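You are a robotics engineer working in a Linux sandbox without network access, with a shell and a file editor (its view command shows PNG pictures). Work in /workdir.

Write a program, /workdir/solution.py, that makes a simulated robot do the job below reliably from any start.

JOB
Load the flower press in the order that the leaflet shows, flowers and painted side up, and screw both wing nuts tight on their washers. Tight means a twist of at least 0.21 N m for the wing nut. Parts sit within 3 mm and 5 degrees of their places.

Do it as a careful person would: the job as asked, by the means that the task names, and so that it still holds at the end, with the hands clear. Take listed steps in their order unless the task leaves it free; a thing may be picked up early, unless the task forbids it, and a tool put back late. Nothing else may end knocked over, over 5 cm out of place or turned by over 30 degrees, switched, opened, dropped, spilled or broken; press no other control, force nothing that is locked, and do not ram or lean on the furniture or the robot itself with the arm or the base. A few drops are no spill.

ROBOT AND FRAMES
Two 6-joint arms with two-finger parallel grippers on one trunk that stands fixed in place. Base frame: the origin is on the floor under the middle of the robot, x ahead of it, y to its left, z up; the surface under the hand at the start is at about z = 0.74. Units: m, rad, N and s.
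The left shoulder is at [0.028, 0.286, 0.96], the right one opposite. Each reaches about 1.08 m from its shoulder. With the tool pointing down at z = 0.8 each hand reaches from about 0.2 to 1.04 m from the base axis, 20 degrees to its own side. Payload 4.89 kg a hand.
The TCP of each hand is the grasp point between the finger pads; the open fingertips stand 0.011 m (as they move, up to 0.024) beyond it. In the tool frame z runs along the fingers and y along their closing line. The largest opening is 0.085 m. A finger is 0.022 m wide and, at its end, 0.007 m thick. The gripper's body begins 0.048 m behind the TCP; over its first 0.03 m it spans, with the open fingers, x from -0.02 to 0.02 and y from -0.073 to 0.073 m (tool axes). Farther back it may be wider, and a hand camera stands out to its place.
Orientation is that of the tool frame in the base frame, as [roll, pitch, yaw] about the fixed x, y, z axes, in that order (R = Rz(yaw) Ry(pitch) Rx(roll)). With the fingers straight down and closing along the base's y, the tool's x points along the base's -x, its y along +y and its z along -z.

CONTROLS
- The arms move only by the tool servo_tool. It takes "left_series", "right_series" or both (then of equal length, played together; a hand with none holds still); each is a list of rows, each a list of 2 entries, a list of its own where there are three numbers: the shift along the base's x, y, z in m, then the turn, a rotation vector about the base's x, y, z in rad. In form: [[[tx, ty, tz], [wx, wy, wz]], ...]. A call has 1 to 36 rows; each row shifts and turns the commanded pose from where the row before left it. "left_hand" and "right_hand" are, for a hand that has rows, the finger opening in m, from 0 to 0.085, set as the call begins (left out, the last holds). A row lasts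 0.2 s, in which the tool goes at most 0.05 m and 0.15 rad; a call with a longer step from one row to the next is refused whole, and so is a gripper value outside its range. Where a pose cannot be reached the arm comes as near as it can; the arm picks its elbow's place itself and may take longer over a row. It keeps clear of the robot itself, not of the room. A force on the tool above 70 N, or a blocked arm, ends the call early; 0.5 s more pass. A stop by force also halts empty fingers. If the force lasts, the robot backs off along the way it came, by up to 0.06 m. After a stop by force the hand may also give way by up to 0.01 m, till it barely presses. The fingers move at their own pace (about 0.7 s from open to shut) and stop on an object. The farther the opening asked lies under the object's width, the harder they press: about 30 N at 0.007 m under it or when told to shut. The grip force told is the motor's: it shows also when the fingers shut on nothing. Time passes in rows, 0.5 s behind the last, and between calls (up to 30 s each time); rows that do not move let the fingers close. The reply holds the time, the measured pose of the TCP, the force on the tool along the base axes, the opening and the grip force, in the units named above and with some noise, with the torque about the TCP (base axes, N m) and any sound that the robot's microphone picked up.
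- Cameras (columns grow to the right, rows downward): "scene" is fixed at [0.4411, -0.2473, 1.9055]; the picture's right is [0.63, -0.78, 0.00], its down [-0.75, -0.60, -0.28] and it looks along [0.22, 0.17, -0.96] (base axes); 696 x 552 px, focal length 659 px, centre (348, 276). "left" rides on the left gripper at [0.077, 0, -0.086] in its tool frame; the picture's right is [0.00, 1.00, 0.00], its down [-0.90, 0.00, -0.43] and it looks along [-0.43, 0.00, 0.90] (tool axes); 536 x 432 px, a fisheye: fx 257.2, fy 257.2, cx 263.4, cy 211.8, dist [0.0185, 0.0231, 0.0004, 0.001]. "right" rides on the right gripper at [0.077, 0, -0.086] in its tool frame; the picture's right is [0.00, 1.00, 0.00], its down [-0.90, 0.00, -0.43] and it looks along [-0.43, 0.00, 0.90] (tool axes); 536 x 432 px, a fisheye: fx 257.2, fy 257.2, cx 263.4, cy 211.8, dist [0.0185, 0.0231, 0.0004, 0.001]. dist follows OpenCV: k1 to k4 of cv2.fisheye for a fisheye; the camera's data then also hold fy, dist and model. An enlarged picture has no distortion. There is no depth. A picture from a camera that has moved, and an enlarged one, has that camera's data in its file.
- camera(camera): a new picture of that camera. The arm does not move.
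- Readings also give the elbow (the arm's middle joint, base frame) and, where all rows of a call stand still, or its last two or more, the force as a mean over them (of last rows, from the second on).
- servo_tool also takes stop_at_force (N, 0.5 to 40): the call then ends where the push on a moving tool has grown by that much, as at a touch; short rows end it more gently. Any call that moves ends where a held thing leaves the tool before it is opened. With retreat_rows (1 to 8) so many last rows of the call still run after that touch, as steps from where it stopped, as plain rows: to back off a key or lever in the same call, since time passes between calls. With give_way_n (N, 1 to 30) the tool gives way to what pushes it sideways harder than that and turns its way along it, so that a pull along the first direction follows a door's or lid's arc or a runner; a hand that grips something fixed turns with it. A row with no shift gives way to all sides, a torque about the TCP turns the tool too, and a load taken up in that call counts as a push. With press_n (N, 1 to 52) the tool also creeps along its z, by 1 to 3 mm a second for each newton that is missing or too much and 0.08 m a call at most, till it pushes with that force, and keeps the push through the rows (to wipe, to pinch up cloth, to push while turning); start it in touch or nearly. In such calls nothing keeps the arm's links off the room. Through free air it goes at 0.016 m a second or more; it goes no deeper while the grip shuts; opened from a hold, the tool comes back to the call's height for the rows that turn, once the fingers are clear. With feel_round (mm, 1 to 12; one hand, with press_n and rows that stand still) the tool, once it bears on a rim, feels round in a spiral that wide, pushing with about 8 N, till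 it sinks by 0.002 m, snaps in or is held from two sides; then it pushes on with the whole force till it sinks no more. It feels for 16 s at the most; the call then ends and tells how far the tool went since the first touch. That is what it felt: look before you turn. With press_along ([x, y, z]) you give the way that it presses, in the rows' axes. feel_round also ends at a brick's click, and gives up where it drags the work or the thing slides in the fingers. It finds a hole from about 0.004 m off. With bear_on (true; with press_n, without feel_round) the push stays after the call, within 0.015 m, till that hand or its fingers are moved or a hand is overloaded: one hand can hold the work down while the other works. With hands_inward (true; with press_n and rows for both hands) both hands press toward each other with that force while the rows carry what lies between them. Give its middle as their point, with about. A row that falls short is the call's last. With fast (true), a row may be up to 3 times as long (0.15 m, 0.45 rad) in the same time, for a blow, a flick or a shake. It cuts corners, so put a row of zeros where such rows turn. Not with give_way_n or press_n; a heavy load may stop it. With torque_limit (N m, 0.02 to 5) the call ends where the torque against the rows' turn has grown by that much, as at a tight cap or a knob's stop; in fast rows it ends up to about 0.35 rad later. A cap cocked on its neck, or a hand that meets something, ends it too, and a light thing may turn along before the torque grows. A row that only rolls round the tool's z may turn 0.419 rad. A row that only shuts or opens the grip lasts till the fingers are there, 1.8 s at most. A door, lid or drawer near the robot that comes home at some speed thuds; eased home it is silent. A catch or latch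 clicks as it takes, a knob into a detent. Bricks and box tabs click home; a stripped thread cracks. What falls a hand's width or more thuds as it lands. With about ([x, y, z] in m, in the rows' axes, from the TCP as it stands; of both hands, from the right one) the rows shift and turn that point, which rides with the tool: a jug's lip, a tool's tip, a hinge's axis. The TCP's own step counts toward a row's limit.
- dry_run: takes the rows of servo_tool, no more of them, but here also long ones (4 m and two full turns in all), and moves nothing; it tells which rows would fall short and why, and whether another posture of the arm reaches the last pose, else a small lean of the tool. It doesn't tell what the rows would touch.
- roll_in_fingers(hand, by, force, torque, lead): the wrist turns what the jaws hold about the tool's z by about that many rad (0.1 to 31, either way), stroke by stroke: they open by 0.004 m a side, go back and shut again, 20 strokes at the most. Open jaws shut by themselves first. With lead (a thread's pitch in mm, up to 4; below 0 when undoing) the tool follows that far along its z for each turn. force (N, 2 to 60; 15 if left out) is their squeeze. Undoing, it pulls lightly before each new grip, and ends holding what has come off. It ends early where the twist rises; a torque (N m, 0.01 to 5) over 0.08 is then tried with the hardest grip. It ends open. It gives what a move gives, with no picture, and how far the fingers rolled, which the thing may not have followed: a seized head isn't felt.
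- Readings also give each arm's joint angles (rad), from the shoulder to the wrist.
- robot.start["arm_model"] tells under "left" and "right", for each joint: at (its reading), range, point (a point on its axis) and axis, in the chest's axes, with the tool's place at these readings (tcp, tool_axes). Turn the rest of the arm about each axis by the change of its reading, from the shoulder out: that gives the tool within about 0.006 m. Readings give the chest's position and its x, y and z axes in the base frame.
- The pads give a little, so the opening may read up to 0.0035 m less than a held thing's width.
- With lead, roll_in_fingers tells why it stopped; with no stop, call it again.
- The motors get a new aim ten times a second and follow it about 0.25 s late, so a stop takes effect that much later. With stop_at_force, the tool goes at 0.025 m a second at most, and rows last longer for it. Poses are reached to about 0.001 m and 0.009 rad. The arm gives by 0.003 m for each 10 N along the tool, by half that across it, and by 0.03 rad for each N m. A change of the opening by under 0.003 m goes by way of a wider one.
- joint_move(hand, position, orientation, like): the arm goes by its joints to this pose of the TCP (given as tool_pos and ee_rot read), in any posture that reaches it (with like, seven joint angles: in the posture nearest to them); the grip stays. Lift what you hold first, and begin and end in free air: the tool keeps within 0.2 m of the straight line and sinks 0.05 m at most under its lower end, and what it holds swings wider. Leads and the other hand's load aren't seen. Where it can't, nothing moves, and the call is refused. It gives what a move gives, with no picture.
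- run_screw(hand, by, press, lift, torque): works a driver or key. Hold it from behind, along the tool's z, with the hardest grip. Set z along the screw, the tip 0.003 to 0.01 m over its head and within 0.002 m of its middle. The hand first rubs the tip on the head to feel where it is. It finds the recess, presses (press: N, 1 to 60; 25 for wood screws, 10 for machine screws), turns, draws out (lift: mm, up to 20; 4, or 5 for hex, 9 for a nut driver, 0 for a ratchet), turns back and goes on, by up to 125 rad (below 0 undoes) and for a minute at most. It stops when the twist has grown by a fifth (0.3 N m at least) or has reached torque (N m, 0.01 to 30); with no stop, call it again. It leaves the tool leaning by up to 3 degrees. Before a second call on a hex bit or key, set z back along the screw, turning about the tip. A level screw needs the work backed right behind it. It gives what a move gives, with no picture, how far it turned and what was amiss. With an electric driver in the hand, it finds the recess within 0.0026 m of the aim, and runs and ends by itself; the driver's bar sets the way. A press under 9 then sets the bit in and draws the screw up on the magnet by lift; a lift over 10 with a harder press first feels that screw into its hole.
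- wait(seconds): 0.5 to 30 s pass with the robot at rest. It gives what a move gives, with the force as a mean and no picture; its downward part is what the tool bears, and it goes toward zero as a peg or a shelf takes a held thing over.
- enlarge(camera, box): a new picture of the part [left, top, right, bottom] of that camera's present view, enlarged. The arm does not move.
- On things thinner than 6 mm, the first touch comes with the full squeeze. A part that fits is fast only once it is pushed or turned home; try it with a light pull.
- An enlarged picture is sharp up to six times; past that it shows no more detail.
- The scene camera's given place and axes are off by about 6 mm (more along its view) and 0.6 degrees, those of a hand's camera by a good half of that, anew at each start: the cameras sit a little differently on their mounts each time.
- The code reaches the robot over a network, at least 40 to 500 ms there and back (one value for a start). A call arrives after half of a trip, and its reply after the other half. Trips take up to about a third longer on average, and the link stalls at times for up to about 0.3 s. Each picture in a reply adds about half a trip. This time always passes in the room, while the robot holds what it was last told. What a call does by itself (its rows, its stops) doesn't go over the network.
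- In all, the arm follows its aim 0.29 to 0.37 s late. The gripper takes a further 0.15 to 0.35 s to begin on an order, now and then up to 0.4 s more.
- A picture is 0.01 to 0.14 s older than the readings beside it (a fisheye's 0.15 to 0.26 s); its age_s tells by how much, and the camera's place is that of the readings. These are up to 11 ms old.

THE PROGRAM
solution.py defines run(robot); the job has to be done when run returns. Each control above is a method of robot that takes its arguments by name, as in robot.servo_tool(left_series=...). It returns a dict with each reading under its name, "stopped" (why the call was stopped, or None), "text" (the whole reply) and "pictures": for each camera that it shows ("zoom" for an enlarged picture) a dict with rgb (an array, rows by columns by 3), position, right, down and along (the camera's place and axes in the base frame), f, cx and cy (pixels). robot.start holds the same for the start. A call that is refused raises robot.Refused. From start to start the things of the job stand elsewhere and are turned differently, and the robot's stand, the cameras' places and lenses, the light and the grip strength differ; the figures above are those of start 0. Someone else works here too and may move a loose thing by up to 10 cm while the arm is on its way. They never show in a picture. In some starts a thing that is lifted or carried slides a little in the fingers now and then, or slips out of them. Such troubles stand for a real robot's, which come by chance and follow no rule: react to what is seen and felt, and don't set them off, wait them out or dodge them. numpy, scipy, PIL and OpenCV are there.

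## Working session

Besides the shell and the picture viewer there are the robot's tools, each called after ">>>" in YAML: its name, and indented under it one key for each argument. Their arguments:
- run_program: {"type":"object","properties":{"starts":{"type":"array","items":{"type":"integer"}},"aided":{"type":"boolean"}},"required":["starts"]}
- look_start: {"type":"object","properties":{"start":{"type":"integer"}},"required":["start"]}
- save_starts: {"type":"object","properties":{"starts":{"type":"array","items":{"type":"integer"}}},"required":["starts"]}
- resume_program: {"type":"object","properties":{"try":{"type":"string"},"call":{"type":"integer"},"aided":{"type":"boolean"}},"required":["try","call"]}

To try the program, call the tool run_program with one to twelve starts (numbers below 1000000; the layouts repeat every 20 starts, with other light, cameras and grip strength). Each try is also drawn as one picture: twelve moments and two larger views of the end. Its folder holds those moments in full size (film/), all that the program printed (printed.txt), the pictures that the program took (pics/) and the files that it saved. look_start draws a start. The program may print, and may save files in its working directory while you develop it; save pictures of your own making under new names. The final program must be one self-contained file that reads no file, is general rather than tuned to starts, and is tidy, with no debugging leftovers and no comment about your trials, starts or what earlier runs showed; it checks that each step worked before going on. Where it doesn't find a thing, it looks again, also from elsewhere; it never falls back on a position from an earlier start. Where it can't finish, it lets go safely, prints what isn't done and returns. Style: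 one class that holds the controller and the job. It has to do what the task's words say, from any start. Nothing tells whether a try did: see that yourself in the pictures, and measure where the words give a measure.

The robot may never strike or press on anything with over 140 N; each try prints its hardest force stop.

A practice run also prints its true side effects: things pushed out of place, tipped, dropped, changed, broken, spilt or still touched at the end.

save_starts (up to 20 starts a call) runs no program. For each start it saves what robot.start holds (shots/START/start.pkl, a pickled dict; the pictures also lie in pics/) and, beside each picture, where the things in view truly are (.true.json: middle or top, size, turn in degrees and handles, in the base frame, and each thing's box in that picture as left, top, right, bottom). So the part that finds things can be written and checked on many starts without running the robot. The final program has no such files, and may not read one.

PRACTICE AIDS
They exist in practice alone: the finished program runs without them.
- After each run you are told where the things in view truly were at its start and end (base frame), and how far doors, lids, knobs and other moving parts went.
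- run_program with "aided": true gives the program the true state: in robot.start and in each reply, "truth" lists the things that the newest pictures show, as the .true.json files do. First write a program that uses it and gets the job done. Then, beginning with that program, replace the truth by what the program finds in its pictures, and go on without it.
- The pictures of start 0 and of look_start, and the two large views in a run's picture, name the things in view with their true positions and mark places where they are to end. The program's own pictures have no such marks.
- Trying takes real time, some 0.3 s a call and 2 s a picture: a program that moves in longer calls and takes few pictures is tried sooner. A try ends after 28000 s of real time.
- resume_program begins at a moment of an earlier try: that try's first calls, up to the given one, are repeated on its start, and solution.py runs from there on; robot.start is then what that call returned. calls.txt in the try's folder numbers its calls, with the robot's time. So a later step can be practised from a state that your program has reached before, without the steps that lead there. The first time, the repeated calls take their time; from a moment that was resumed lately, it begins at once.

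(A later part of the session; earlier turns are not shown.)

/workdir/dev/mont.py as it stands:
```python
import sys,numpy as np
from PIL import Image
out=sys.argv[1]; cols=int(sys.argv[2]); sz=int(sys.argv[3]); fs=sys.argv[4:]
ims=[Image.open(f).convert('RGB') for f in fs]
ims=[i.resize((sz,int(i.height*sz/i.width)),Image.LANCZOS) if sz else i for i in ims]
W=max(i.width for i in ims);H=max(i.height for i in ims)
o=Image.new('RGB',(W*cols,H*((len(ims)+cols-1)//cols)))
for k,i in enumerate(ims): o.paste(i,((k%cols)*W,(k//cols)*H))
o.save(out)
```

```bash
cd /workdir; sed -n 930,1330p dev/main.py
```

```text
        self.note("grip", self.reading("width"), self.reading("grasp_force"), self.reading("wrist_force"), np.round(self.held[:3, 3] * 1000, 2))
        self.missed = None if self.grips(width) else thing
        self.check_hold(width)

    def grips(self, width):
        return max(0.85 * width - 0.002, 0.0012) < self.reading("width") < width + 0.002 and self.reading("grasp_force") > 5

    def check_hold(self, width):
        if not self.grips(width):
            self.lose_hold()

    def lose_hold(self):
        self.held = None
        self.spoilt.append(self.source)
        self.trail = np.linspace(self.source[:2, 3], self.tool()[:2, 3], 20)
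        raise Setback("the part has slipped out of the fingers")

    def release(self, opening):
        self.held = None
        self.grip(opening)

    def let_go(self):
        """Put what the fingers still hold back, or else down where it is; open them and lift the hand."""
        if self.held is not None:
            with suppress(Setback):
                self.travel(shifted(self.source, (0, 0, 0.02)))
                self.settle(shifted(self.source, (0, 0, 0.016)), 0.0008)
        if self.held is not None:
            self.lower(self.source[2, 3], 0.003, 3)
        self.release(min(self.reading("width") + 0.01, 0.085))
        self.move(at_height(self.tool(), max(TRAVEL_Z, self.tool()[2, 3])), pace=0.02)

    def measure_held(self, kind):
        """See how the thing sits in the fingers; returns the view."""
        view = self.look()
        before = view["tool"] @ self.held
        if kind in LAYERS:
            self.check_hold(SHEET_SIZE[1])
            starts = slid(before, (0, -0.006, 0.006, -0.012, 0.012), (0, 0.005), (0, -0.1, 0.1))
            roll = 0.005
            if tilt_of(self.held) > 0.05:
                starts, roll = starts[:1] + tipped(view, view["tool"] @ frame(self.held[:3, 3]) @ FINGERS_DOWN), 0.05
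            pose, support = best_fit(view, sheet_outline(kind), starts,
                                     [0.003, 0.0005, 0.003, roll, 0.05, 0.005], (5, 3, 2), 4)
        else:
            width, outline = (2 * WASHER_RADIUS, washer_outline) if kind == "washer" else (WING_WIDTH, held_nut_outline)
            self.check_hold(width)
            starts = slid(before, (0,), (0, -0.0015, 0.0015, 0.003, 0.0045, 0.006), (0,))
            pose, support = best_fit(self.look_closely(view, before[:3, 3]), outline, starts,
                                     [FIXED, 0.0003, 0.001, 0.005, FIXED, FIXED], (8, 5, 3), 2)
            pose = pose @ frame((0, -(inverse(before) @ pose)[1, 3], 0))
        self.note("held", np.round((inverse(view["tool"]) @ pose)[:3, 3] * 1000, 2), np.round(step_between(FINGERS_DOWN, inverse(view["tool"]) @ pose)[3:] * 1000), "support", round(support, 2))
        if support > (0.6 if kind in LAYERS else 0.4):
            self.held = inverse(view["tool"]) @ pose
        return view

    # ------------------------------------------------------------ the layers

    def lay_sheet(self, kind):
        self.pick_sheet(kind)
        self.thread_sheet(kind)
        self.lower(BASE_Z + self.stack + fingertip(SHEET_SIZE[1]) + 0.001, 0.005, 6)
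        self.note("down", self.reading("tool_pos"), self.reading("wrist_force"))
        self.release(0.066)

    def pick_sheet(self, kind):
        """Grip a sheet by its middle or, if that is hemmed in, nearer to an end, which may have to be pushed clear."""
        sheet = self.find(kind, sorted(SIDE, key=lambda hand: hand != self.hand))
        for way in (-1, -1, 1, 1, 1):
            if any(self.take_sheet(kind, sheet, along) for along in (0, -0.04, 0.04, -0.07, 0.07)):
                self.right_edge = min(self.right_edge, sheet[1, 3])
                self.far_edge = max(self.far_edge, sheet[0, 3], self.base[0, 3])
                return
            self.push_along(sheet, way)
            sheet = self.measure_sheet(kind, sheet)
            if sheet is None:
                break
        raise Setback(f"the fingers cannot get round the {kind}")

    def take_sheet(self, kind, sheet, along):
        """Grip a sheet at a place along it where no grip has failed yet.

        The hand leans with the sheet, as far as the wall allows and a fingertip still gets beside the low edge.
        """
        if any(np.linalg.norm(apply(sheet, (along, 0, 0))[:2] - tool[:2, 3]) < 0.012 for tool in self.spoilt):
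            return False
        pitch, roll = np.arcsin(sheet[2, :2])
        low_edge = THICKNESS[kind] + abs(pitch) * SHEET_SIZE[0] / 2 + pitch * along
        most = min(0.6, (low_edge - 0.0012) / 0.0075)
        roll = np.clip(roll, -most, np.clip((sheet[1, 3] - self.right_edge + 0.02) / 0.3, 0, most))
        lean = frame(yaw=yaw_of(sheet)) @ tipping(roll, -pitch) @ frame(yaw=-yaw_of(sheet))
        return self.take(sheet, SHEET_SIZE[1], 0.06, THICKNESS[kind] + 0.0075, -0.0007, along, lean)

    def push_along(self, sheet, way):
        """Push a sheet a little way along its length, by the high corner of the other end."""
        corner = apply(sheet, (-way * (SHEET_SIZE[0] / 2 + 0.0135), np.sign(sheet[2, 1]) * 0.017, 0))
        start = tool_frame(corner + (0, 0, fingertip(0) - 0.0025), yaw_of(sheet))
        short = self.reach_down(start, 0.01, 0.0)
        self.advance(shifted(self.tool(), way * 0.028 * sheet[:3, 0]), 0.004, 4)
        self.note("pushed", way, round(short, 4), np.round((inverse(start) @ self.tool())[:3, 3], 4), self.reading("wrist_force"))
        self.move(shifted(self.tool(), -way * 0.002 * sheet[:3, 0] + (0, 0, 0.01)))

    def thread_sheet(self, kind):
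        """Bring the held sheet's holes over both bolts and a little way down them."""
        def place(gap, x=0.0, y=0.0):
            return facing(self.base, 0.0) @ frame((x, y, BOLT_LENGTH + gap + THICKNESS[kind]))

        for _ in range(4):
            self.carry(place(0.012, 0.005, 0.012))
            view = self.measure_held(kind)
            base = self.fit_base(covered(view, view["tool"] @ self.held), self.base, 1, reaches=(6, 3, 2))
            if base is None:
                raise Setback("the press base has moved")
            self.base = base
            self.settle(place(0.007) @ inverse(self.held), 0.0008, BOLT_X)
            short = self.lower((place(-0.008) @ inverse(self.held))[2, 3], 0.003, 4)
            sheet = self.measure_held(kind)["tool"] @ self.held
            self.note("in: short", round(short, 4))
            if max(apply(sheet, [(-BOLT_X, 0, 0), (BOLT_X, 0, 0)])[:, 2]) < place(-0.003)[2, 3]:
                return
        raise Setback(f"the {kind} does not go onto the bolts")

    def sheet_lies(self, kind, laid):
        """Whether a sheet of this kind now tops the stack; if so it is counted.

        A spacer hardly stands out from the bare base, so one that was laid there needs less proof.
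        """
        try:
            view = self.inspect(-0.06)
        except Setback:
            if laid:
                raise
            return False
        place = self.top(THICKNESS[kind])
        sheet, support = fit_outline(view, sheet_outline(kind), place, [0.002, 0.002, 0.003, 0.02, 0.02, 0.02], (5, 3, 2), parts=5)
        colour = face_colour(view, kind, place)
        self.note("placed", np.round(step_between(np.eye(4), inverse(place) @ sheet) * 1000, 1), "support", round(support, 2), "colour", round(colour, 2))
        lies = colour > 0.25 and (laid or support > 0.45 and np.linalg.norm((sheet - place)[:2, 3]) < 0.003)
        if lies:
            self.layers.append(kind)
            self.stack += THICKNESS[kind]
        return lies

    # ------------------------------------------------------------ washers and nuts

    def nearer_hands(self, end):
        return sorted(SIDE, key=lambda hand: self.stretch(self.bolt(end), hand))

    def fetch_small(self, kind, end):
        """Find a washer or a nut, by the hand nearer to its bolt if it can; returns it and the bolt's tip."""
        thing = self.find(kind, self.nearer_hands(end))
        tip = self.measure_bolt(end)
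        thing = self.measure_small(kind, thing)
        if thing is None:
            raise Setback(f"the {kind} is no longer where it was seen")
        return thing, tip

    def thread_small(self, kind, end, tip):
        """Bring the held washer or nut over a bolt's tip, feel for the hole and go down the bolt."""
        def place(gap):
            return frame(tip + (0, 0, gap + THICKNESS[kind]), yaw)

        yaw = np.clip(heading_of(self.tool()), -1.5, 1.5)
        for _ in range(4):
            self.carry(place(0.009))
            if not self.board_stays(self.measure_held(kind)):
                tip = self.measure_bolt(end)
                self.carry(place(0.009))
                self.measure_held(kind)
            self.settle(place(0.004) @ inverse(self.held), 0.0006)
            down = place(-0.0075) @ inverse(self.held)
            short = self.lower(down[2, 3], 0.003, 2.5)
            self.note("in: short", round(short, 4))
            for rows, feel in (([STILL] * 6, {}), ([STILL], {"feel_round": 2.5})):
                if short > 0.0025:
                    self.servo(rows, press_n=4, press_along=[0, 0, -1], **feel)
                    short = self.tool()[2, 3] - down[2, 3]
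                    self.note("felt: short" if feel else "pressed: short", round(short, 4), np.round((self.tool() - down)[:2, 3] * 1000, 1), self.reading("wrist_force"), self.state["text"].split("\n")[-1][:200] * bool(feel))
            if short < 0.0025 and np.linalg.norm((self.tool() - down)[:2, 3]) < 0.0035:
                return
            self.carry(place(0.009))
            tip = self.measure_bolt(end)
        raise Setback(f"the {kind} does not go onto the bolt")

    def board_stays(self, view):
        """Whether the top board shows where it was last measured."""
        board, support = fit_outline(view, lambda eye: rectangle_sides(SHEET_SIZE), self.top(),
                                     [0.002, 0.002, 0.0005, FIXED, FIXED, 0.02], (5, 3, 2), parts=2)
        self.note("board", np.round((board - self.top())[:3, 3] * 1000, 1), "support", round(support, 2))
        return support > 0.55 and distance(board, self.top()) < 0.003

    def lay_washer(self, end):
        washer, tip = self.fetch_small("washer", end)
        if not self.take(frame(washer[:3, 3]), 2 * WASHER_RADIUS, 0.026, 0.008, 0.0):
            raise Setback("the fingers cannot get round the washer")
        self.thread_small("washer", end, tip)
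        self.lower(BASE_Z + self.stack + fingertip(0.018) + 0.001, 0.003, 6)
        self.release(0.03)

    def washer_lies(self, end, laid):
        return self.on_end("washer", end) is not None

    def take_nut(self, nut):
        """Grip a nut by its wings; far out to the side the hand leans to keep the arm off the wall. Returns the lean."""
        nut = facing(nut, 0.9 * nut[1, 3])
        lean = self.wall_lean(nut)
        slant = tilt_of(lean)
        rise, opening = 0.0015 + 0.005 * slant, 0.008 + 0.007 * slant
        if not any(self.take(nut, WING_WIDTH, opening, -rise, -0.0045, along, lean) for along in (0, -0.009, 0.009)):
            raise Setback("the fingers cannot get round the wing nut")
        self.held[:3, :3] = (tipping(-step_between(FINGERS_DOWN, self.held)[3]) @ self.held)[:3, :3]
        return slant

    def stand_on_board(self, x):
        """Set the held nut down on the top board, where it can be gripped from straight above; returns its pose."""
        yaw = yaw_of(self.tool() @ self.held) - 0.8 * SIDE[self.hand]
        place = frame(apply(self.top(THICKNESS["wing nut"]), (x, 0, 0)), yaw)
        self.carry(shifted(place, (0, 0, 0.012)))
        self.check_hold(WING_WIDTH)
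        self.lower((place @ inverse(self.held))[2, 3] - 0.006, 0.003, 2)
        self.release(0.02)
        return self.nut_at(place)

    def nut_at(self, place):
        self.trail = place[None, :2, 3]
        nut = self.measure_small("wing nut", place)
        if nut is None:
            raise Setback("the wing nut is not on the top board")
        self.trail = self.trail[:0]
        return nut

    def turn_up(self, nut, x):
        """Turn a fallen nut a good quarter turn toward its foot and set it down on the top board; returns its pose.

        It is gripped by the ends of its wings with the hand tipped one way, and let go with the hand tipped the other.
        """
        corner = tool_frame((FINGER_WIDTH / 2 - 0.002, 0, fingertip(0.04)))
        wing_ends = apply(nut, (0, 0, 0.0045))
        grasp = frame(np.r_[wing_ends[:2], TABLE_Z - 0.002], yaw_of(nut) + np.pi / 2) @ tipping(pitch=-0.45) @ corner
        self.travel(at_height(grasp, TRAVEL_Z), 0.04)
        self.settle(at_height(grasp, TRAVEL_Z), 0.0008)
        self.lower(grasp[2, 3], 0.004, 3)
        self.note("fallen: corner", np.round((self.tool() @ inverse(corner))[:3, 3], 4))
        self.clasp(self.tool() @ inverse(corner), WING_SPAN, 0.006)
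        self.move(shifted(self.tool(), (0, 0, 0.012)), pace=0.006)
        across = yaw_of(facing(self.base @ frame(yaw=np.pi / 2), 2.0)) % (2 * np.pi)
        place = frame(apply(self.top(), (x, 0, 0)), np.clip(2.0, across - 0.45, across + 0.45))
        self.travel(at_height(place @ corner, 0.89))
        tipped_over = place @ tipping(pitch=1.2) @ corner
        self.move(at_height(tipped_over, 0.89), shifted(tipped_over, (0, 0, 0.04)))
        self.check_hold(WING_SPAN)
        short = self.lower(tipped_over[2, 3], 0.003, 2.5)
        self.note("set down: short", round(short, 4), self.reading("width"))
        self.release(0.046)
        self.move(at_height(self.tool(), 0.89), at_height(place @ corner, 0.89), pace=0.02)
        return self.nut_at(shifted(place, (0, 0, THICKNESS["wing nut"])))

    def start_nut(self, end):
        """Set a nut on a bolt. One that seems to stand, but whose wings the fingers have missed, is upside down."""
        nut, tip = self.fetch_small("wing nut", end)
        if nut[2, 2] > 0 and self.missed is not None and distance(nut, self.missed) < 0.005:
            nut = facing(nut, -np.pi / 2) @ tipping(np.pi)
        for _ in range(5):
            if nut[2, 2] < 0:
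                nut = self.turn_up(nut, end * 0.024)
            elif self.take_nut(nut) > 0.05:
                nut = self.stand_on_board(end * 0.032)
            else:
                self.thread_small("wing nut", end, tip)
                self.release(0.02)
                return
        raise Setback("the wing nut does not stand upright")

    def on_end(self, kind, end):
        """The washer or the nut that sits on one of the bolts, or None."""
        view = self.inspect(end * BOLT_X)
        z = self.top(THICKNESS[kind])[2, 3] if kind == "washer" else BASE_Z + BOLT_LENGTH - 0.002
        rough = at_height(self.bolt(end), z)
        thing = self.fit_small(self.look_closely(view, rough[:3, 3]), kind, rough)
        if thing is None or np.linalg.norm((thing - self.bolt(end))[:2, 3]) > 0.003 or abs(thing[2, 3] - z) > 0.012:
            return None
        return thing

    def nut_stands(self, end, laid):
        return self.on_end("wing nut", end) is not None

    # ------------------------------------------------------------ screwing

    # The fingers shut on the bolt's end, so that they make a slot for the wings, and their tips bear on the hub.

    def above_seat(self):
        """How far the fingertips stand above the hub of a nut that sits on its washer."""
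        return self.tool()[2, 3] - fingertip(0) - self.top(THICKNESS["washer"] + THICKNESS["wing nut"])[2, 3]

    def stroke(self, hard):
        """Shut the fingers and turn the nut on; returns after what angle its twist stopped the turn, or None."""
        heading = heading_of(self.tool())
        turn = STROKE_END - heading
        if hard:
            self.servo([STILL] * 4, SLOT, press_n=6)
            first = max(turn, -0.5)
            stopped = self.servo([STILL] * 3 + rolling_rows(first, 0.08) + rolling_rows(turn - first, 0.15), 0.0,
                                 press_n=HOLD_DOWN, torque_limit=TWIST)
        else:
            stopped = self.servo([STILL] * 4 + rolling_rows(turn, 0.415), SLOT, press_n=6, torque_limit=0.14)
        self.note("stroke", hard, round(self.above_seat(), 4), self.reading("tool_pos"), round(heading, 2), round(heading_of(self.tool()), 2), self.reading("width"), self.reading("wrist_force"), self.reading("wrist_torque"))
        if not -0.002 < self.above_seat() < 0.009 or self.reading("width") > 0.0112:
            raise Setback("the fingers are not on the wing nut's hub")
        return heading - heading_of(self.tool()) if "torque" in (stopped or "") else None

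    def leave_wings(self, back=0.0):
        """Take back the push, open the fingers and roll them back round the wings."""
        ease = ARM_GIVE * max(self.reading("wrist_force")[2], 0)
        if self.servo(rising_row(ease + 0.0005) + [STILL] * 3 + rolling_rows(back, 0.415), ROUND_WINGS):
            raise Setback(self.state["stopped"])

    def screw_down(self, end):
        """Run a nut down in half turns, and turn it on, the base held down, till its twist stops the hand at once."""
        if self.stretch(self.bolt(end), self.hand) > REACH - 0.03:
            self.use(self.nearer_hands(end)[0])
        nut = self.on_end("wing nut", end)
        if nut is None:
            self.start_nut(end)
            raise Setback("the wing nut had come off its bolt")
        slot = tool_frame(nut[:3, 3] + (0, 0, fingertip(0) + 0.0015), yaw_of(facing(nut, 0.1)))
        self.travel(slot, ROUND_WINGS)
        hard = self.above_seat() < 0.003
        for _ in range(30):
            self.settle(slot, 0.0007)
            turned = self.stroke(hard)
            height, hub = self.above_seat(), self.tool()[:3, 3]
            wings = heading_of(self.tool()) + max(self.reading("width") - WING_WIDTH, 0) / 0.022
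            tight = hard and turned is not None and turned < 0.45
            wings += np.pi * (wings + np.pi < STROKE_START and not tight)
            self.leave_wings(wings - heading_of(self.tool()))
            if tight:
                break
            hard = hard or turned is not None or height < 0.002
            slot = tool_frame(np.r_[slot[:2, 3], hub[2] + 0.0015], wings)
        else:
            raise Setback("the wing nut does not get tight")
        if height > 0.0015:
            raise Setback("the wing nut binds above its washer")

    # ------------------------------------------------------------ the job

    def attempt(self, act, check, subject):
        """Do a step till its check shows that it worked; returns what stood in its way, or None."""
        trouble, acted, self.spoilt = None, False, []
        for _ in range(10):
            try:
                if trouble is not None:
                    self.let_go()
                    if check(subject, acted):
                        return None
                acted = False
                act(subject)
                acted = True
                if check(subject, acted):
                    return None
                trouble, acted = "the part is not in its place", False
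            except (Setback, self.robot.Refused) as setback:
                trouble = setback
            self.note("SETBACK", trouble)
        return trouble

    def steps(self):
        """Each step's name, what does it, what checks it and what it concerns."""
        for hand in ("right", "left"):
            yield f"finding the press with the {hand} hand", self.calibrate, lambda hand, done: done, hand
        for number, kind in enumerate(LAYERS, 1):
            yield f"layer {number} ({kind})", self.lay_sheet, self.sheet_lies, kind
        for number, end in enumerate((1, -1), 1):
            yield f"washer {number}", self.lay_washer, self.washer_lies, end
        for number, end in enumerate((1, -1), 1):
            yield f"setting on wing nut {number}", self.start_nut, self.nut_stands, end
        for name, end in (("tightening wing nut 2", -1), ("tightening wing nut 1", 1), ("checking wing nut 2", -1)):
            yield name, self.screw_down, lambda end, done: done, end

    def do_job(self):
        steps = list(self.steps())
        for index, (name, *step) in enumerate(steps):
            self.note("STEP", name)
            trouble = self.attempt(*step)
            if trouble is not None:
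                print(f"Stopped: {trouble}. Not done: " + ", ".join(name for name, *_ in steps[index:]))
                break
        else:
            print("The press is loaded and both wing nuts are tight.")
        for withdraw in (self.let_go, self.park):
            try:
                withdraw()
            except (Setback, self.robot.Refused) as setback:
                print(f"The hand could not withdraw as planned: {setback}")


def run(robot):
    FlowerPress(robot).do_job()
```

```bash
cd /workdir; cat dev/x14.py; cat dev/lg.sh; grep -n "STEP\|SETBACK\|DROP\|RESULT" runs/030_start128/log.txt | cut -c1-170 | tail -30; echo; grep -n "STEP\|SETBACK\|DROP\|RESULT" runs/030_start131/log.txt | cut -c1-170| tail -30; echo;  grep -n "STEP\|SETBACK\|DROP\|RESULT" runs/030_start137/log.txt | cut -c1-170| head -24
```

```text
# practice: let washers go on the way and tip nuts over on purpose, to try the recovery code; no screwing
import random as _rd
_rng = _rd.Random(START)
def drop_on_way(d, carry, place, topple):
    servo = d.servo
    def split(rows, grip=None, **o):
        d.servo = servo
        if topple:
            servo(rows[:max(3, int(len(rows) * _rng.uniform(0.45, 0.7)))] + [STILL])
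            if distance(d.tool(), d.top()) > 0.14: d.lower(0.81, 0.004, 3)
            d.move(d.tool() @ tipping(_rng.choice((-1, 1)) * 1.1))
            d.note('DROP', d.reading('tool_pos')); d.held = None; d.grip(0.03)
            d.move(tool_frame(np.r_[d.tool()[:2, 3], 0.86], heading_of(d.tool())))
        else:
            k = _rng.randint(2, len(rows) - 3)
            servo(rows[:k]); d.note('DROP', k, len(rows), d.reading('tool_pos')); d.held = None
            servo(rows[k:k + 4], min(0.085, d.reading('width') + 0.012))
        d.lose_hold()
    d.servo = split
    carry(place)
def script(d):
    carry = d.carry
    for name, act, check, subject in list(d.steps())[:14]:
        d.note('STEP', name)
        small = 'washer' in name or 'nut' in name
        todo = [1] if small and _rng.random() < (0.5 if 'washer' in name else 0.8) else []
        dropped = bool(todo); t0 = d.robot.t; calls = [0]
        d.carry = lambda place: drop_on_way(d, carry, place, 'nut' in name) if todo and todo.pop() else carry(place)
        def act2(s):
            calls[0] += 1
            if calls[0] > 5 or d.robot.t - t0 > 400: raise Setback('harness: enough')
            act(s)
        trouble = d.attempt(act2, lambda s, laid: check(s, laid) if calls[0] <= 5 and (laid or d.robot.t - t0 < 400) else False, subject)
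        if small or calls[0] > 1: d.note('RESULT', name, 'dropped' if dropped else 'plain', 'OK' if trouble is None else 'FAIL', calls[0], round(d.robot.t - t0))
        if trouble is not None and not small: break
#!/bin/bash
# lg.sh run step [lines]: the log of one step from its DROP, short
awk -v n="STEP $2" 'index($0,n){p=1} p&&/RESULT/{print; exit} p' /workdir/runs/$1/log.txt | grep -v "settled\|stopped in row.*as much as was asked\|\] base \[.*support 1\|\] bolt \[" | sed 's/the commanded pose is now the.*\[/[/; s/stopped: stopped in row//; s/ [0-9]*s v/ v/; s/, 0.753\], 0.0//g' | cut -c1-150 | awk '/DROP/{p=1} p' | head -${3:-30}
159:[219 352s v68] RESULT washer 1 plain OK 1 34
160:[219 352s v68] STEP washer 2
171:[236 381s v75] DROP 6 11 [0.6585, 0.19, 0.8303]
172:[237 383s v75] SETBACK the part has slipped out of the fingers
184:[255 408s v84] SETBACK the fingers cannot get round the washer
196:[273 435s v93] SETBACK the fingers cannot get round the washer
208:[291 462s v102] SETBACK the fingers cannot get round the washer
220:[309 489s v111] SETBACK the fingers cannot get round the washer
223:[314 494s v113] SETBACK harness: enough
224:[316 497s v113] SETBACK harness: enough
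225:[318 499s v113] SETBACK harness: enough
226:[320 501s v113] SETBACK harness: enough
227:[322 503s v113] SETBACK harness: enough
228:[322 503s v113] RESULT washer 2 dropped FAIL 10 152
229:[322 503s v113] STEP setting on wing nut 1
240:[342 541s v120] DROP [0.6551, -0.0559, 0.8102]
241:[344 545s v120] SETBACK the part has slipped out of the fingers
264:[380 592s v133] RESULT setting on wing nut 1 dropped OK 2 89
265:[380 592s v133] STEP setting on wing nut 2
280:[401 637s v141] SETBACK a pose is out of reach
297:[427 694s v150] SETBACK a pose is out of reach
316:[457 754s v160] SETBACK a pose is out of reach
319:[460 764s v160] SETBACK the part has slipped out of the fingers
335:[485 811s v169] SETBACK a pose is out of reach
354:[514 871s v179] SETBACK a pose is out of reach
358:[522 888s v181] SETBACK harness: enough
359:[524 891s v181] SETBACK harness: enough
360:[526 893s v181] SETBACK harness: enough
361:[528 895s v181] SETBACK harness: enough
362:[528 895s v181] RESULT setting on wing nut 2 dropped FAIL 9 303

188:[261 437s v83] RESULT washer 1 dropped OK 2 80
189:[261 437s v83] STEP washer 2
204:[290 493s v94] DROP 6 15 [0.4321, -0.32, 0.8297]
205:[291 494s v94] SETBACK the part has slipped out of the fingers
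217:[309 519s v103] SETBACK the fingers cannot get round the washer
235:[341 571s v116] SETBACK the fingers cannot get round the washer
256:[379 635s v129] SETBACK the part has slipped out of the fingers
274:[406 676s v138] SETBACK the part has slipped out of the fingers
277:[411 682s v140] SETBACK harness: enough
278:[413 685s v140] SETBACK harness: enough
279:[415 687s v140] SETBACK harness: enough
280:[417 690s v140] SETBACK harness: enough
281:[419 692s v140] SETBACK harness: enough
282:[419 692s v140] RESULT washer 2 dropped FAIL 10 255
283:[419 692s v140] STEP setting on wing nut 1
295:[439 729s v148] DROP [0.5856, -0.1683, 0.8098]
296:[441 734s v148] SETBACK the part has slipped out of the fingers
316:[473 779s v161] RESULT setting on wing nut 1 dropped OK 2 87
317:[473 779s v161] STEP setting on wing nut 2
330:[492 817s v168] SETBACK a pose is out of reach
346:[518 872s v177] SETBACK a pose is out of reach
363:[544 927s v186] SETBACK a pose is out of reach
380:[570 983s v195] SETBACK a pose is out of reach
396:[596 1038s v204] SETBACK a pose is out of reach
400:[604 1055s v206] SETBACK harness: enough
401:[606 1058s v206] SETBACK harness: enough
402:[608 1061s v206] SETBACK harness: enough
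403:[610 1063s v206] SETBACK harness: enough
404:[612 1065s v206] SETBACK harness: enough
405:[612 1065s v206] RESULT setting on wing nut 2 dropped FAIL 10 287

1:[0 0s v0] STEP finding the press with the right hand
11:[17 24s v8] STEP finding the press with the left hand
21:[34 51s v16] STEP layer 1 (spacer)
36:[53 84s v21] STEP layer 2 (flower blotter)
57:[79 122s v28] STEP layer 3 (pink blotter)
78:[105 162s v35] STEP layer 4 (spacer)
93:[125 193s v40] STEP layer 5 (flower blotter)
99:[138 214s v43] SETBACK stopped in row 1 (right hand): the arm was blocked (forearm on something outside); the commanded pose is now the measured one
106:[152 237s v46] SETBACK stopped in row 1 (right hand): the arm was blocked (forearm on something outside); the commanded pose is now the measured one
122:[182 291s v49] SETBACK the part has slipped out of the fingers
136:[207 333s v52] SETBACK the part has slipped out of the fingers
166:[255 406s v60] RESULT layer 5 (flower blotter) plain OK 5 213
167:[255 406s v60] STEP layer 6 (pink blotter)
182:[274 436s v65] STEP layer 7 (spacer)
197:[294 469s v70] STEP layer 8 (top board)
212:[314 502s v75] STEP washer 1
223:[330 529s v82] DROP 5 11 [0.606, -0.1404, 0.8296]
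224:[331 531s v82] SETBACK the part has slipped out of the fingers
236:[349 558s v91] SETBACK the fingers cannot get round the washer
256:[386 608s v105] RESULT washer 1 dropped OK 3 106
257:[386 608s v105] STEP washer 2
270:[408 645s v115] SETBACK the fingers cannot get round the washer
285:[436 693s v127] SETBACK the fingers cannot get round the washer
300:[464 741s v139] SETBACK the fingers cannot get round the washer
```

```bash
cd /workdir; sed -n 265,298p runs/030_start128/log.txt | cut -c1-200; echo; sed -n 317,346p runs/030_start131/log.txt | cut -c1-200; echo; sed -n 93,166p runs/030_start137/log.txt | grep -v settled | cut -c1-220
```

```text
[380 592s v133] STEP setting on wing nut 2
[383 599s v134] wing nut [([0.65, 0.005, 0.753], 0.0, 0.93), ([0.628, 0.003, 0.753], 0.0, 0.72), ([0.755, 0.035, 0.793], 0.0, 0.64), ([0.719, 0.091, 0.764], 0.0, 0.52)]
[385 603s v135] wing nut [([0.646, -0.007, 0.753], 0.0, 0.97)]
[387 605s v136] wing nut [([0.644, -0.009, 0.753], 0.0, 1.03)]
[388 605s v137] small wing nut [ 0.6433 -0.0096  0.7555] 0.35 support 0.26
[390 609s v138] base [0.7614 0.0285 0.756 ] -1.2457 support 1.0 3
[391 609s v139] bolt [0.7393 0.0948 0.8005] [ 0.23 -0.04 -0.  ] support 1.0
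[393 612s v140] wing nut [([0.643, -0.009, 0.753], 0.0, 1.06)]
[394 612s v141] small wing nut [ 0.6433 -0.0097  0.7554] 0.335 support 0.3
[395 618s v141] settled 0 [ 0.3 -0.2  0.5 -1.9 -0.6  2.6]
[396 624s v141] stopped: stopped in row 21 (left hand): the force on the tool changed by as much as was asked; the  [0.6414, -0.0002, 0.7651]
[396 624s v141] fallen: corner [ 0.6416 -0.0016  0.7413]
[397 626s v141] grip 0.0323 16.9 [0.0, 0.2, 2.0] [ 9.26  0.   22.73]
[400 636s v141] TEXT left hand out of reach, approached as far as the arm can: row 32 (row 32: joint 6 at its end (1 is at the shoulder); short by 0.003 m and 0.14 rad)
[401 637s v141] TEXT left hand out of reach, approached as far as the arm can: row 1 (row 1: joint 6 at its end (1 is at the shoulder); short by 0.001 m and 0.07 rad)
[401 637s v141] SETBACK a pose is out of reach
[403 646s v141] settled 1 [ 0.3 -0.6 -0.6 -1.7 -2.2 -1.1]
[408 654s v142] base [0.7612 0.0285 0.756 ] -1.2455 support 1.0 3
[409 654s v143] small wing nut [0.7383 0.0947 0.7743] -1.017 support 0.17
[411 658s v144] wing nut [([0.649, 0.002, 0.753], 0.0, 0.91), ([0.628, 0.003, 0.753], 0.0, 0.72), ([0.755, 0.035, 0.793], 0.0, 0.62), ([0.72, 0.092, 0.764], 0.0, 0.54)]
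[413 662s v145] wing nut [([0.645, -0.008, 0.753], 0.0, 1.01)]
[414 662s v146] small wing nut [ 0.644  -0.0102  0.7421] 0.353 support 0.3
[416 665s v147] base [0.7614 0.0284 0.756 ] -1.2446 support 1.0 3
[417 665s v148] bolt [0.7392 0.0947 0.8005] [ 0.26 -0.01 -0.  ] support 1.0
[419 669s v149] wing nut [([0.643, -0.01, 0.753], 0.0, 0.97)]
[420 669s v150] small wing nut [ 0.6433 -0.0097  0.754 ] 0.361 support 0.28
[421 675s v150] settled 0 [  0.    0.4   0.2  -3.    0.1 -11.2]
[422 680s v150] stopped: stopped in row 21 (left hand): the force on the tool changed by as much as was asked; the  [0.6427, -0.0024, 0.765]
[422 680s v150] fallen: corner [ 0.6429 -0.0038  0.7412]
[423 682s v150] grip 0.0321 16.7 [-1.0, 0.0, 3.2] [ 9.31  0.   22.7 ]
[426 693s v150] TEXT left hand out of reach, approached as far as the arm can: row 32 (row 32: joint 6 at its end (1 is at the shoulder); short by 0.003 m and 0.14 rad)
[427 694s v150] TEXT left hand out of reach, approached as far as the arm can: row 1 (row 1: joint 6 at its end (1 is at the shoulder); short by 0.001 m and 0.07 rad)
[427 694s v150] SETBACK a pose is out of reach
[430 703s v150] settled 2 [-0.5  0.5  0.2 -3.1  0.5 -2.4]

[473 779s v161] STEP setting on wing nut 2
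[475 782s v162] wing nut [([0.53, -0.102, 0.753], 0.0, 1.22), ([0.538, 0.048, 0.753], 0.0, 0.61)]
[477 786s v163] wing nut [([0.529, -0.097, 0.753], 0.0, 1.08)]
[478 786s v164] small wing nut [ 0.5295 -0.0985  0.7647] 0.319 support 0.35
[480 788s v165] base [ 0.4287 -0.1121  0.756 ] -1.3873 support 1.0 3
[481 788s v166] bolt [ 0.4162 -0.0434  0.8005] [ 0.25 -0.13 -0.  ] support 1.0
[483 791s v167] wing nut [([0.53, -0.097, 0.753], 0.0, 1.07)]
[484 791s v168] small wing nut [ 0.5297 -0.0981  0.7622] 0.292 support 0.38
[486 796s v168] settled 1 [ 0.5  0.5 -0.2  2.   4.8 -0.7]
[487 802s v168] stopped: stopped in row 21 (right hand): the force on the tool changed by as much as was asked; the [0.5256, -0.0906, 0.7651]
[487 802s v168] fallen: corner [ 0.5264 -0.092   0.7413]
[488 804s v168] grip 0.0325 14.3 [-0.8, 0.7, 3.4] [ 9.3  0.  22.7]
[492 817s v168] TEXT right hand out of reach, approached as far as the arm can: row 11 (row 11: the arm would meet the robot's body; short by 0.016 m and 0.0 rad)
[492 817s v168] SETBACK a pose is out of reach
[494 826s v168] settled 1 [-0.2 -0.1  0.3 -1.7 -3.2 -2. ]
[499 834s v169] base [ 0.4287 -0.1122  0.756 ] -1.3872 support 1.0 3
[500 834s v170] small wing nut [ 0.4161 -0.0434  0.7823] -1.168 support 0.25
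[502 838s v171] wing nut [([0.529, -0.102, 0.753], 0.0, 1.24), ([0.538, 0.048, 0.753], 0.0, 0.68)]
[504 842s v172] wing nut [([0.528, -0.097, 0.753], 0.0, 1.08)]
[505 842s v173] small wing nut [ 0.5288 -0.0985  0.7631] 0.328 support 0.37
[507 845s v174] base [ 0.4287 -0.1124  0.756 ] -1.388 support 1.0 3
[508 845s v175] bolt [ 0.4161 -0.0438  0.8005] [ 0.11 -0.22 -0.  ] support 1.0
[510 848s v176] wing nut [([0.529, -0.097, 0.753], 0.0, 1.08)]
[511 848s v177] small wing nut [ 0.5279 -0.0983  0.7475] 0.34 support 0.35
[512 852s v177] settled 0 [ 0.2 -0.6 -0.4  3.2  2.4 -0.9]
[513 857s v177] stopped: stopped in row 21 (right hand): the force on the tool changed by as much as was asked; the [0.5245, -0.0897, 0.765]
[513 857s v177] fallen: corner [ 0.5253 -0.0911  0.7412]
[514 859s v177] grip 0.0322 14.9 [-0.1, -0.8, 3.0] [ 9.12  0.   22.68]
[518 872s v177] TEXT right hand out of reach, approached as far as the arm can: row 11 (row 11: the arm would meet the robot's body; short by 0.016 m and 0.0 rad)
[518 872s v177] SETBACK a pose is out of reach

[125 193s v40] STEP layer 5 (flower blotter)
[127 196s v41] flower blotter []
[130 201s v42] flower blotter [([0.68, -0.392, 0.764], -0.05, 0.69)]
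[132 204s v43] flower blotter [([0.68, -0.392, 0.764], -0.05, 0.72)]
[132 204s v43] sheet [ 0.6803 -0.393   0.7642] -0.08 tilt [-0.003 -0.001] support 0.98 colour 0.76
[138 214s v43] stopped: stopped in row 1 (right hand): the arm was blocked (forearm on something outside); the com [0.6808, -0.3845, 0.796]
[138 214s v43] SETBACK stopped in row 1 (right hand): the arm was blocked (forearm on something outside); the commanded pose is now the measured one
[142 220s v44] base [0.6752 0.0223 0.756 ] -0.5212 support 1.0 3
[142 220s v44] placed [-0.3 -0.2 -1.6  0.6 -0.7  2. ] support 0.74 colour 0.0
[144 225s v45] flower blotter [([0.68, -0.394, 0.764], -0.1, 0.69)]
[146 228s v46] flower blotter [([0.68, -0.392, 0.764], -0.05, 0.72)]
[146 228s v46] sheet [ 0.6804 -0.3931  0.7639] -0.08 tilt [-0.003  0.002] support 0.95 colour 0.77
[152 237s v46] stopped: stopped in row 1 (right hand): the arm was blocked (forearm on something outside); the com [0.6817, -0.3837, 0.7965]
[152 237s v46] SETBACK stopped in row 1 (right hand): the arm was blocked (forearm on something outside); the commanded pose is now the measured one
[156 244s v47] base [0.6749 0.0224 0.756 ] -0.5202 support 0.96 3
[156 244s v47] placed [-0.3 -0.3 -1.3 -0.5 -3.4  0.8] support 0.75 colour 0.0
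[158 248s v48] flower blotter [([0.68, -0.392, 0.764], -0.05, 0.69)]
[160 251s v49] flower blotter [([0.68, -0.392, 0.764], -0.05, 0.72)]
[160 251s v49] sheet [ 0.6804 -0.3931  0.7641] -0.08 tilt [-0.003  0.007] support 0.96 colour 0.76
[162 256s v49] take depth -0.0074 along 0 lean 0.0
[167 266s v49] stopped: stopped in row 5 (right hand): the arm was blocked; the commanded pose is now the measured [0.6446, -0.3786, 0.7915]
[167 266s v49] take depth -0.0088 along -0.04 lean 0.0
[170 272s v49] take depth -0.0082 along 0.04 lean 0.0
[177 283s v49] take depth 0.0027 along -0.07 lean 0.0
[181 289s v49] stopped: stopped in row 10 (right hand): the arm was blocked; the commanded pose is now the measure [0.6075, -0.3837, 0.8096]
[181 289s v49] tipped: short 0.0305
[182 291s v49] grip 0.049 0.1 [-0.2, 0.4, -0.2] [-52.81   0.    67.67]
[182 291s v49] SETBACK the part has slipped out of the fingers
[186 297s v50] base [0.6749 0.0224 0.756 ] -0.5205 support 1.0 3
[186 297s v50] placed [-0.3 -0.3 -1.5  0.8 -3.1  0.9] support 0.71 colour 0.0
[188 302s v51] flower blotter [([0.68, -0.394, 0.764], -0.1, 0.7)]
[190 304s v52] flower blotter [([0.68, -0.394, 0.764], -0.1, 0.72)]
[190 304s v52] sheet [ 0.6803 -0.3929  0.7643] -0.084 tilt [-0.003 -0.007] support 0.96 colour 0.75
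[196 314s v52] stopped: stopped in row 4 (right hand): the arm was blocked (forearm on something outside); the com [0.6834, -0.3834, 0.7962]
[196 314s v52] take depth -0.0133 along 0 lean 0.0
[202 324s v52] take depth 0.0016 along -0.04 lean 0.0
[206 331s v52] stopped: stopped in row 9 (right hand): the arm was blocked (forearm on something outside); the com [0.6399, -0.3743, 0.821]
[206 331s v52] tipped: short 0.0406
[207 333s v52] grip 0.0492 0.1 [-0.7, 0.4, 0.4] [-18.94   0.    67.85]
[207 333s v52] SETBACK the part has slipped out of the fingers
[211 339s v53] base [0.6753 0.0222 0.756 ] -0.5212 support 1.0 3
[211 339s v53] placed [-0.3 -0.2 -1.5  0.2 -3.8  2.3] support 0.78 colour 0.0
[213 344s v54] flower blotter [([0.68, -0.392, 0.764], -0.1, 0.71)]
[215 346s v55] flower blotter [([0.68, -0.392, 0.764], -0.1, 0.74)]
[215 346s v55] sheet [ 0.68   -0.3924  0.7641] -0.087 tilt [-0.002  0.001] support 0.96 colour 0.75
[223 356s v55] stopped: stopped in row 2 (right hand): the arm was blocked (forearm on something outside); the com [0.6802, -0.3905, 0.7881]
[223 356s v55] take depth -0.0054 along 0 lean 0.0
[228 366s v55] stopped: stopped in row 5 (right hand): the arm was blocked (forearm on something outside); the com [0.6434, -0.3771, 0.7872]
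[228 366s v55] take depth -0.0045 along -0.04 lean 0.0
[231 372s v55] take depth -0.0088 along 0.04 lean 0.0
[238 382s v55] take depth 0.006 along 0.07 lean 0.0
[239 384s v55] grip 0.0538 23.4 [1.3, -1.4, 6.9] [71.83  0.   12.47]
[241 388s v56] held [72.06 -0.7  12.48] [-12.  13.  -4.] support 0.87
[241 388s v56] base [0.6752 0.022  0.756 ] -0.522 support 1.0 1
[244 392s v56] stopped: stopped in row 4 (right hand): the force on the tool changed by as much as was asked; the  [0.7377, -0.0123, 0.8162]
[245 392s v57] held [72.55 -0.14 12.59] [-16.  13.  -5.] support 0.86
[245 392s v57] in: short 0.0083
[247 394s v58] held [72.48 -0.3  12.4 ] [-19.  13.  -5.] support 0.87
[247 394s v58] base [0.6756 0.0219 0.756 ] -0.5209 support 1.0 1
[250 398s v59] held [73.   -0.21 12.79] [-22.  10.  -5.] support 0.86
[250 398s v59] in: short 0.0008
[251 399s v59] down [0.738, -0.0138, 0.7885] [0.4, -0.1, 0.6]
[255 406s v60] base [0.6748 0.0223 0.756 ] -0.5203 support 1.0 3
[255 406s v60] placed [-0.3 -0.2  0.7  3.2  1.2 -0.7] support 0.9 colour 0.85
[255 406s v60] RESULT layer 5 (flower blotter) plain OK 5 213
```

```bash
cd /workdir; grep -l "arm was blocked" runs/0[12][0-9]_*/log.txt runs/030_*/log.txt | while read f; do echo "$f $(grep -c 'stopped: .*arm was blocked' $f) $(grep -m1 'stopped: .*arm was blocked' $f | sed 's/.*blocked//' | cut -c1-140)"; done
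```

```text
runs/011_start0/log.txt 7 ; the commanded pose is now the measure [0.8388, -0.5497, 0.8527]
runs/011_start7/log.txt 3  (forearm on something outside); the com [0.671, -0.446, 0.7941]
runs/016_start20/log.txt 6  (forearm on something outside); the co [0.7693, -0.5582, 0.7978]
runs/016_start27/log.txt 3  (forearm on something outside); the com [0.6713, -0.4456, 0.7942]
runs/016_start36/log.txt 8  (forearm on something outside); the com [0.7562, -0.6008, 0.791]
runs/020_start57/log.txt 2  (forearm on something outside); the com [0.6845, -0.3822, 0.7956]
runs/021_start67/log.txt 1  (forearm on something outside); the co [0.6718, -0.4939, 0.8631]
runs/021_start68/log.txt 1  (forearm on something outside); the co [0.7213, -0.4431, 0.8546]
runs/027_start207/log.txt 2  (forearm on something outside); the com [0.672, -0.4456, 0.7941]
runs/030_start127/log.txt 2  (forearm on something outside); the com [0.6691, -0.4467, 0.7964]
runs/030_start137/log.txt 9  (forearm on something outside); the com [0.6808, -0.3845, 0.796]
```

```bash
cd /workdir; ls runs/030_start137 | head -20; ls runs/030_start137/film; ls runs | tail -5; sed -n 1,92p runs/030_start137/log.txt | grep "sheet \[\|STEP\|calibration" | cut -c1-150
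```

```text
calls.txt
ck_0.pkl
ck_105.pkl
ck_125.pkl
ck_17.pkl
ck_255.pkl
ck_274.pkl
ck_294.pkl
ck_314.pkl
ck_34.pkl
ck_386.pkl
ck_53.pkl
ck_533.pkl
ck_588.pkl
ck_79.pkl
ck_end.pkl
film
film.png
log.txt
pics
00_0s.png
01_40s.png
02_78s.png
03_116s.png
04_164s.png
05_232s.png
06_326s.png
07_452s.png
08_622s.png
09_731s.png
10_856s.png
11_982s.png
030_start130
030_start131
030_start133
030_start137
030_start138
[0 0s v0] STEP finding the press with the right hand
[17 24s v8] calibration right [-1.27 -3.08 -2.56 -2.85  5.59 -0.48  0.15  3.51 -0.    2.22] median miss 0.10525051093522589 0.9951456310679612
[17 24s v8] STEP finding the press with the left hand
[34 51s v16] calibration left [-2.72  2.92 -5.13  1.87  4.22 -4.27  1.82 -0.16 -0.    6.32] median miss 0.08791049871037443 0.9964788732394366
[34 51s v16] STEP layer 1 (spacer)
[38 58s v18] sheet [0.6961 0.3575 0.765 ] -0.082 tilt [0.003 0.011] support 0.97 colour 0.98
[53 84s v21] STEP layer 2 (flower blotter)
[57 90s v23] sheet [0.6896 0.2797 0.7642] -0.082 tilt [-0.001  0.015] support 0.96 colour 0.72
[79 122s v28] STEP layer 3 (pink blotter)
[83 129s v30] sheet [0.7025 0.4353 0.7637] -0.082 tilt [0.002 0.019] support 0.95 colour 1.0
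[105 162s v35] STEP layer 4 (spacer)
[109 167s v37] sheet [0.6828 0.2021 0.7653] -0.082 tilt [0.    0.007] support 0.98 colour 0.98
```

```bash
cd /workdir; python3 dev/mont.py pics/m.png 3 640 shots/7/pics/000_scene.png shots/17/pics/000_scene.png shots/8/pics/000_scene.png shots/0/pics/000_scene.png shots/16/pics/000_scene.png shots/10/pics/000_scene.png 2>&1 | tail -1; ls shots/7 shots/7/pics; grep -B3 -A8 "arm was blocked" runs/027_start207/log.txt | cut -c1-190 | head -40; cat runs/030_start137/calls.txt | sed -n 132,140p | cut -c1-400
```

```text
shots/7:
pics
start.pkl

shots/7/pics:
000_left.json
000_left.png
000_left.true.json
000_right.json
000_right.png
000_right.true.json
000_scene.json
000_scene.png
000_scene.true.json
[120 226s v40] flower blotter [([0.668, -0.454, 0.764], 0.0, 0.76)]
[120 226s v40] sheet [ 0.6676 -0.4546  0.7643] 0.024 tilt [-0.003 -0.009] support 0.96 colour 0.79
[122 232s v40] settled 0 [-0.5  0.  -1.3  5.5  2.1 -0.8]
[123 234s v40] stopped: stopped in row 5 (right hand): the arm was blocked (forearm on something outside); the com [0.672, -0.4456, 0.7941]
[123 234s v40] take depth -0.0112 along 0 lean 0.0
[128 243s v40] settled 2 [ 0.3 -0.4  0.1  1.5  2.   5.2]
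[129 246s v40] stopped: stopped in row 5 (right hand): the arm was blocked (forearm on something outside); the com [0.6311, -0.4454, 0.7922]
[129 246s v40] take depth -0.0093 along -0.04 lean 0.0
[133 254s v40] settled 1 [-0.1 -0.7 -0.3  0.5 -2.   1.2]
[134 256s v40] take depth 0.0075 along 0.04 lean 0.0
[135 258s v40] grip 0.054 17.8 [1.2, -0.4, 0.9] [40.91  0.    9.7 ]
[137 262s v41] held [40.58  0.06 10.04] [4. 4. 5.] support 0.89
[137 262s v41] base [0.6513 0.0416 0.756 ] 0.6294 support 1.0 1
[138 264s v41] settled 1 [-0.  -0.3 -0.1  3.4 -7.  -0.7]
[140 267s v42] held [40.49 -0.12  9.91] [9. 2. 5.] support 0.89
132 204.2 s camera
133 205.4 s servo_tool
134 208.8 s servo_tool
135 209.7 s servo_tool
136 210.6 s servo_tool
137 211.6 s servo_tool
138 213.5 s servo_tool
139 214.9 s servo_tool
140 216.4 s servo_tool
```

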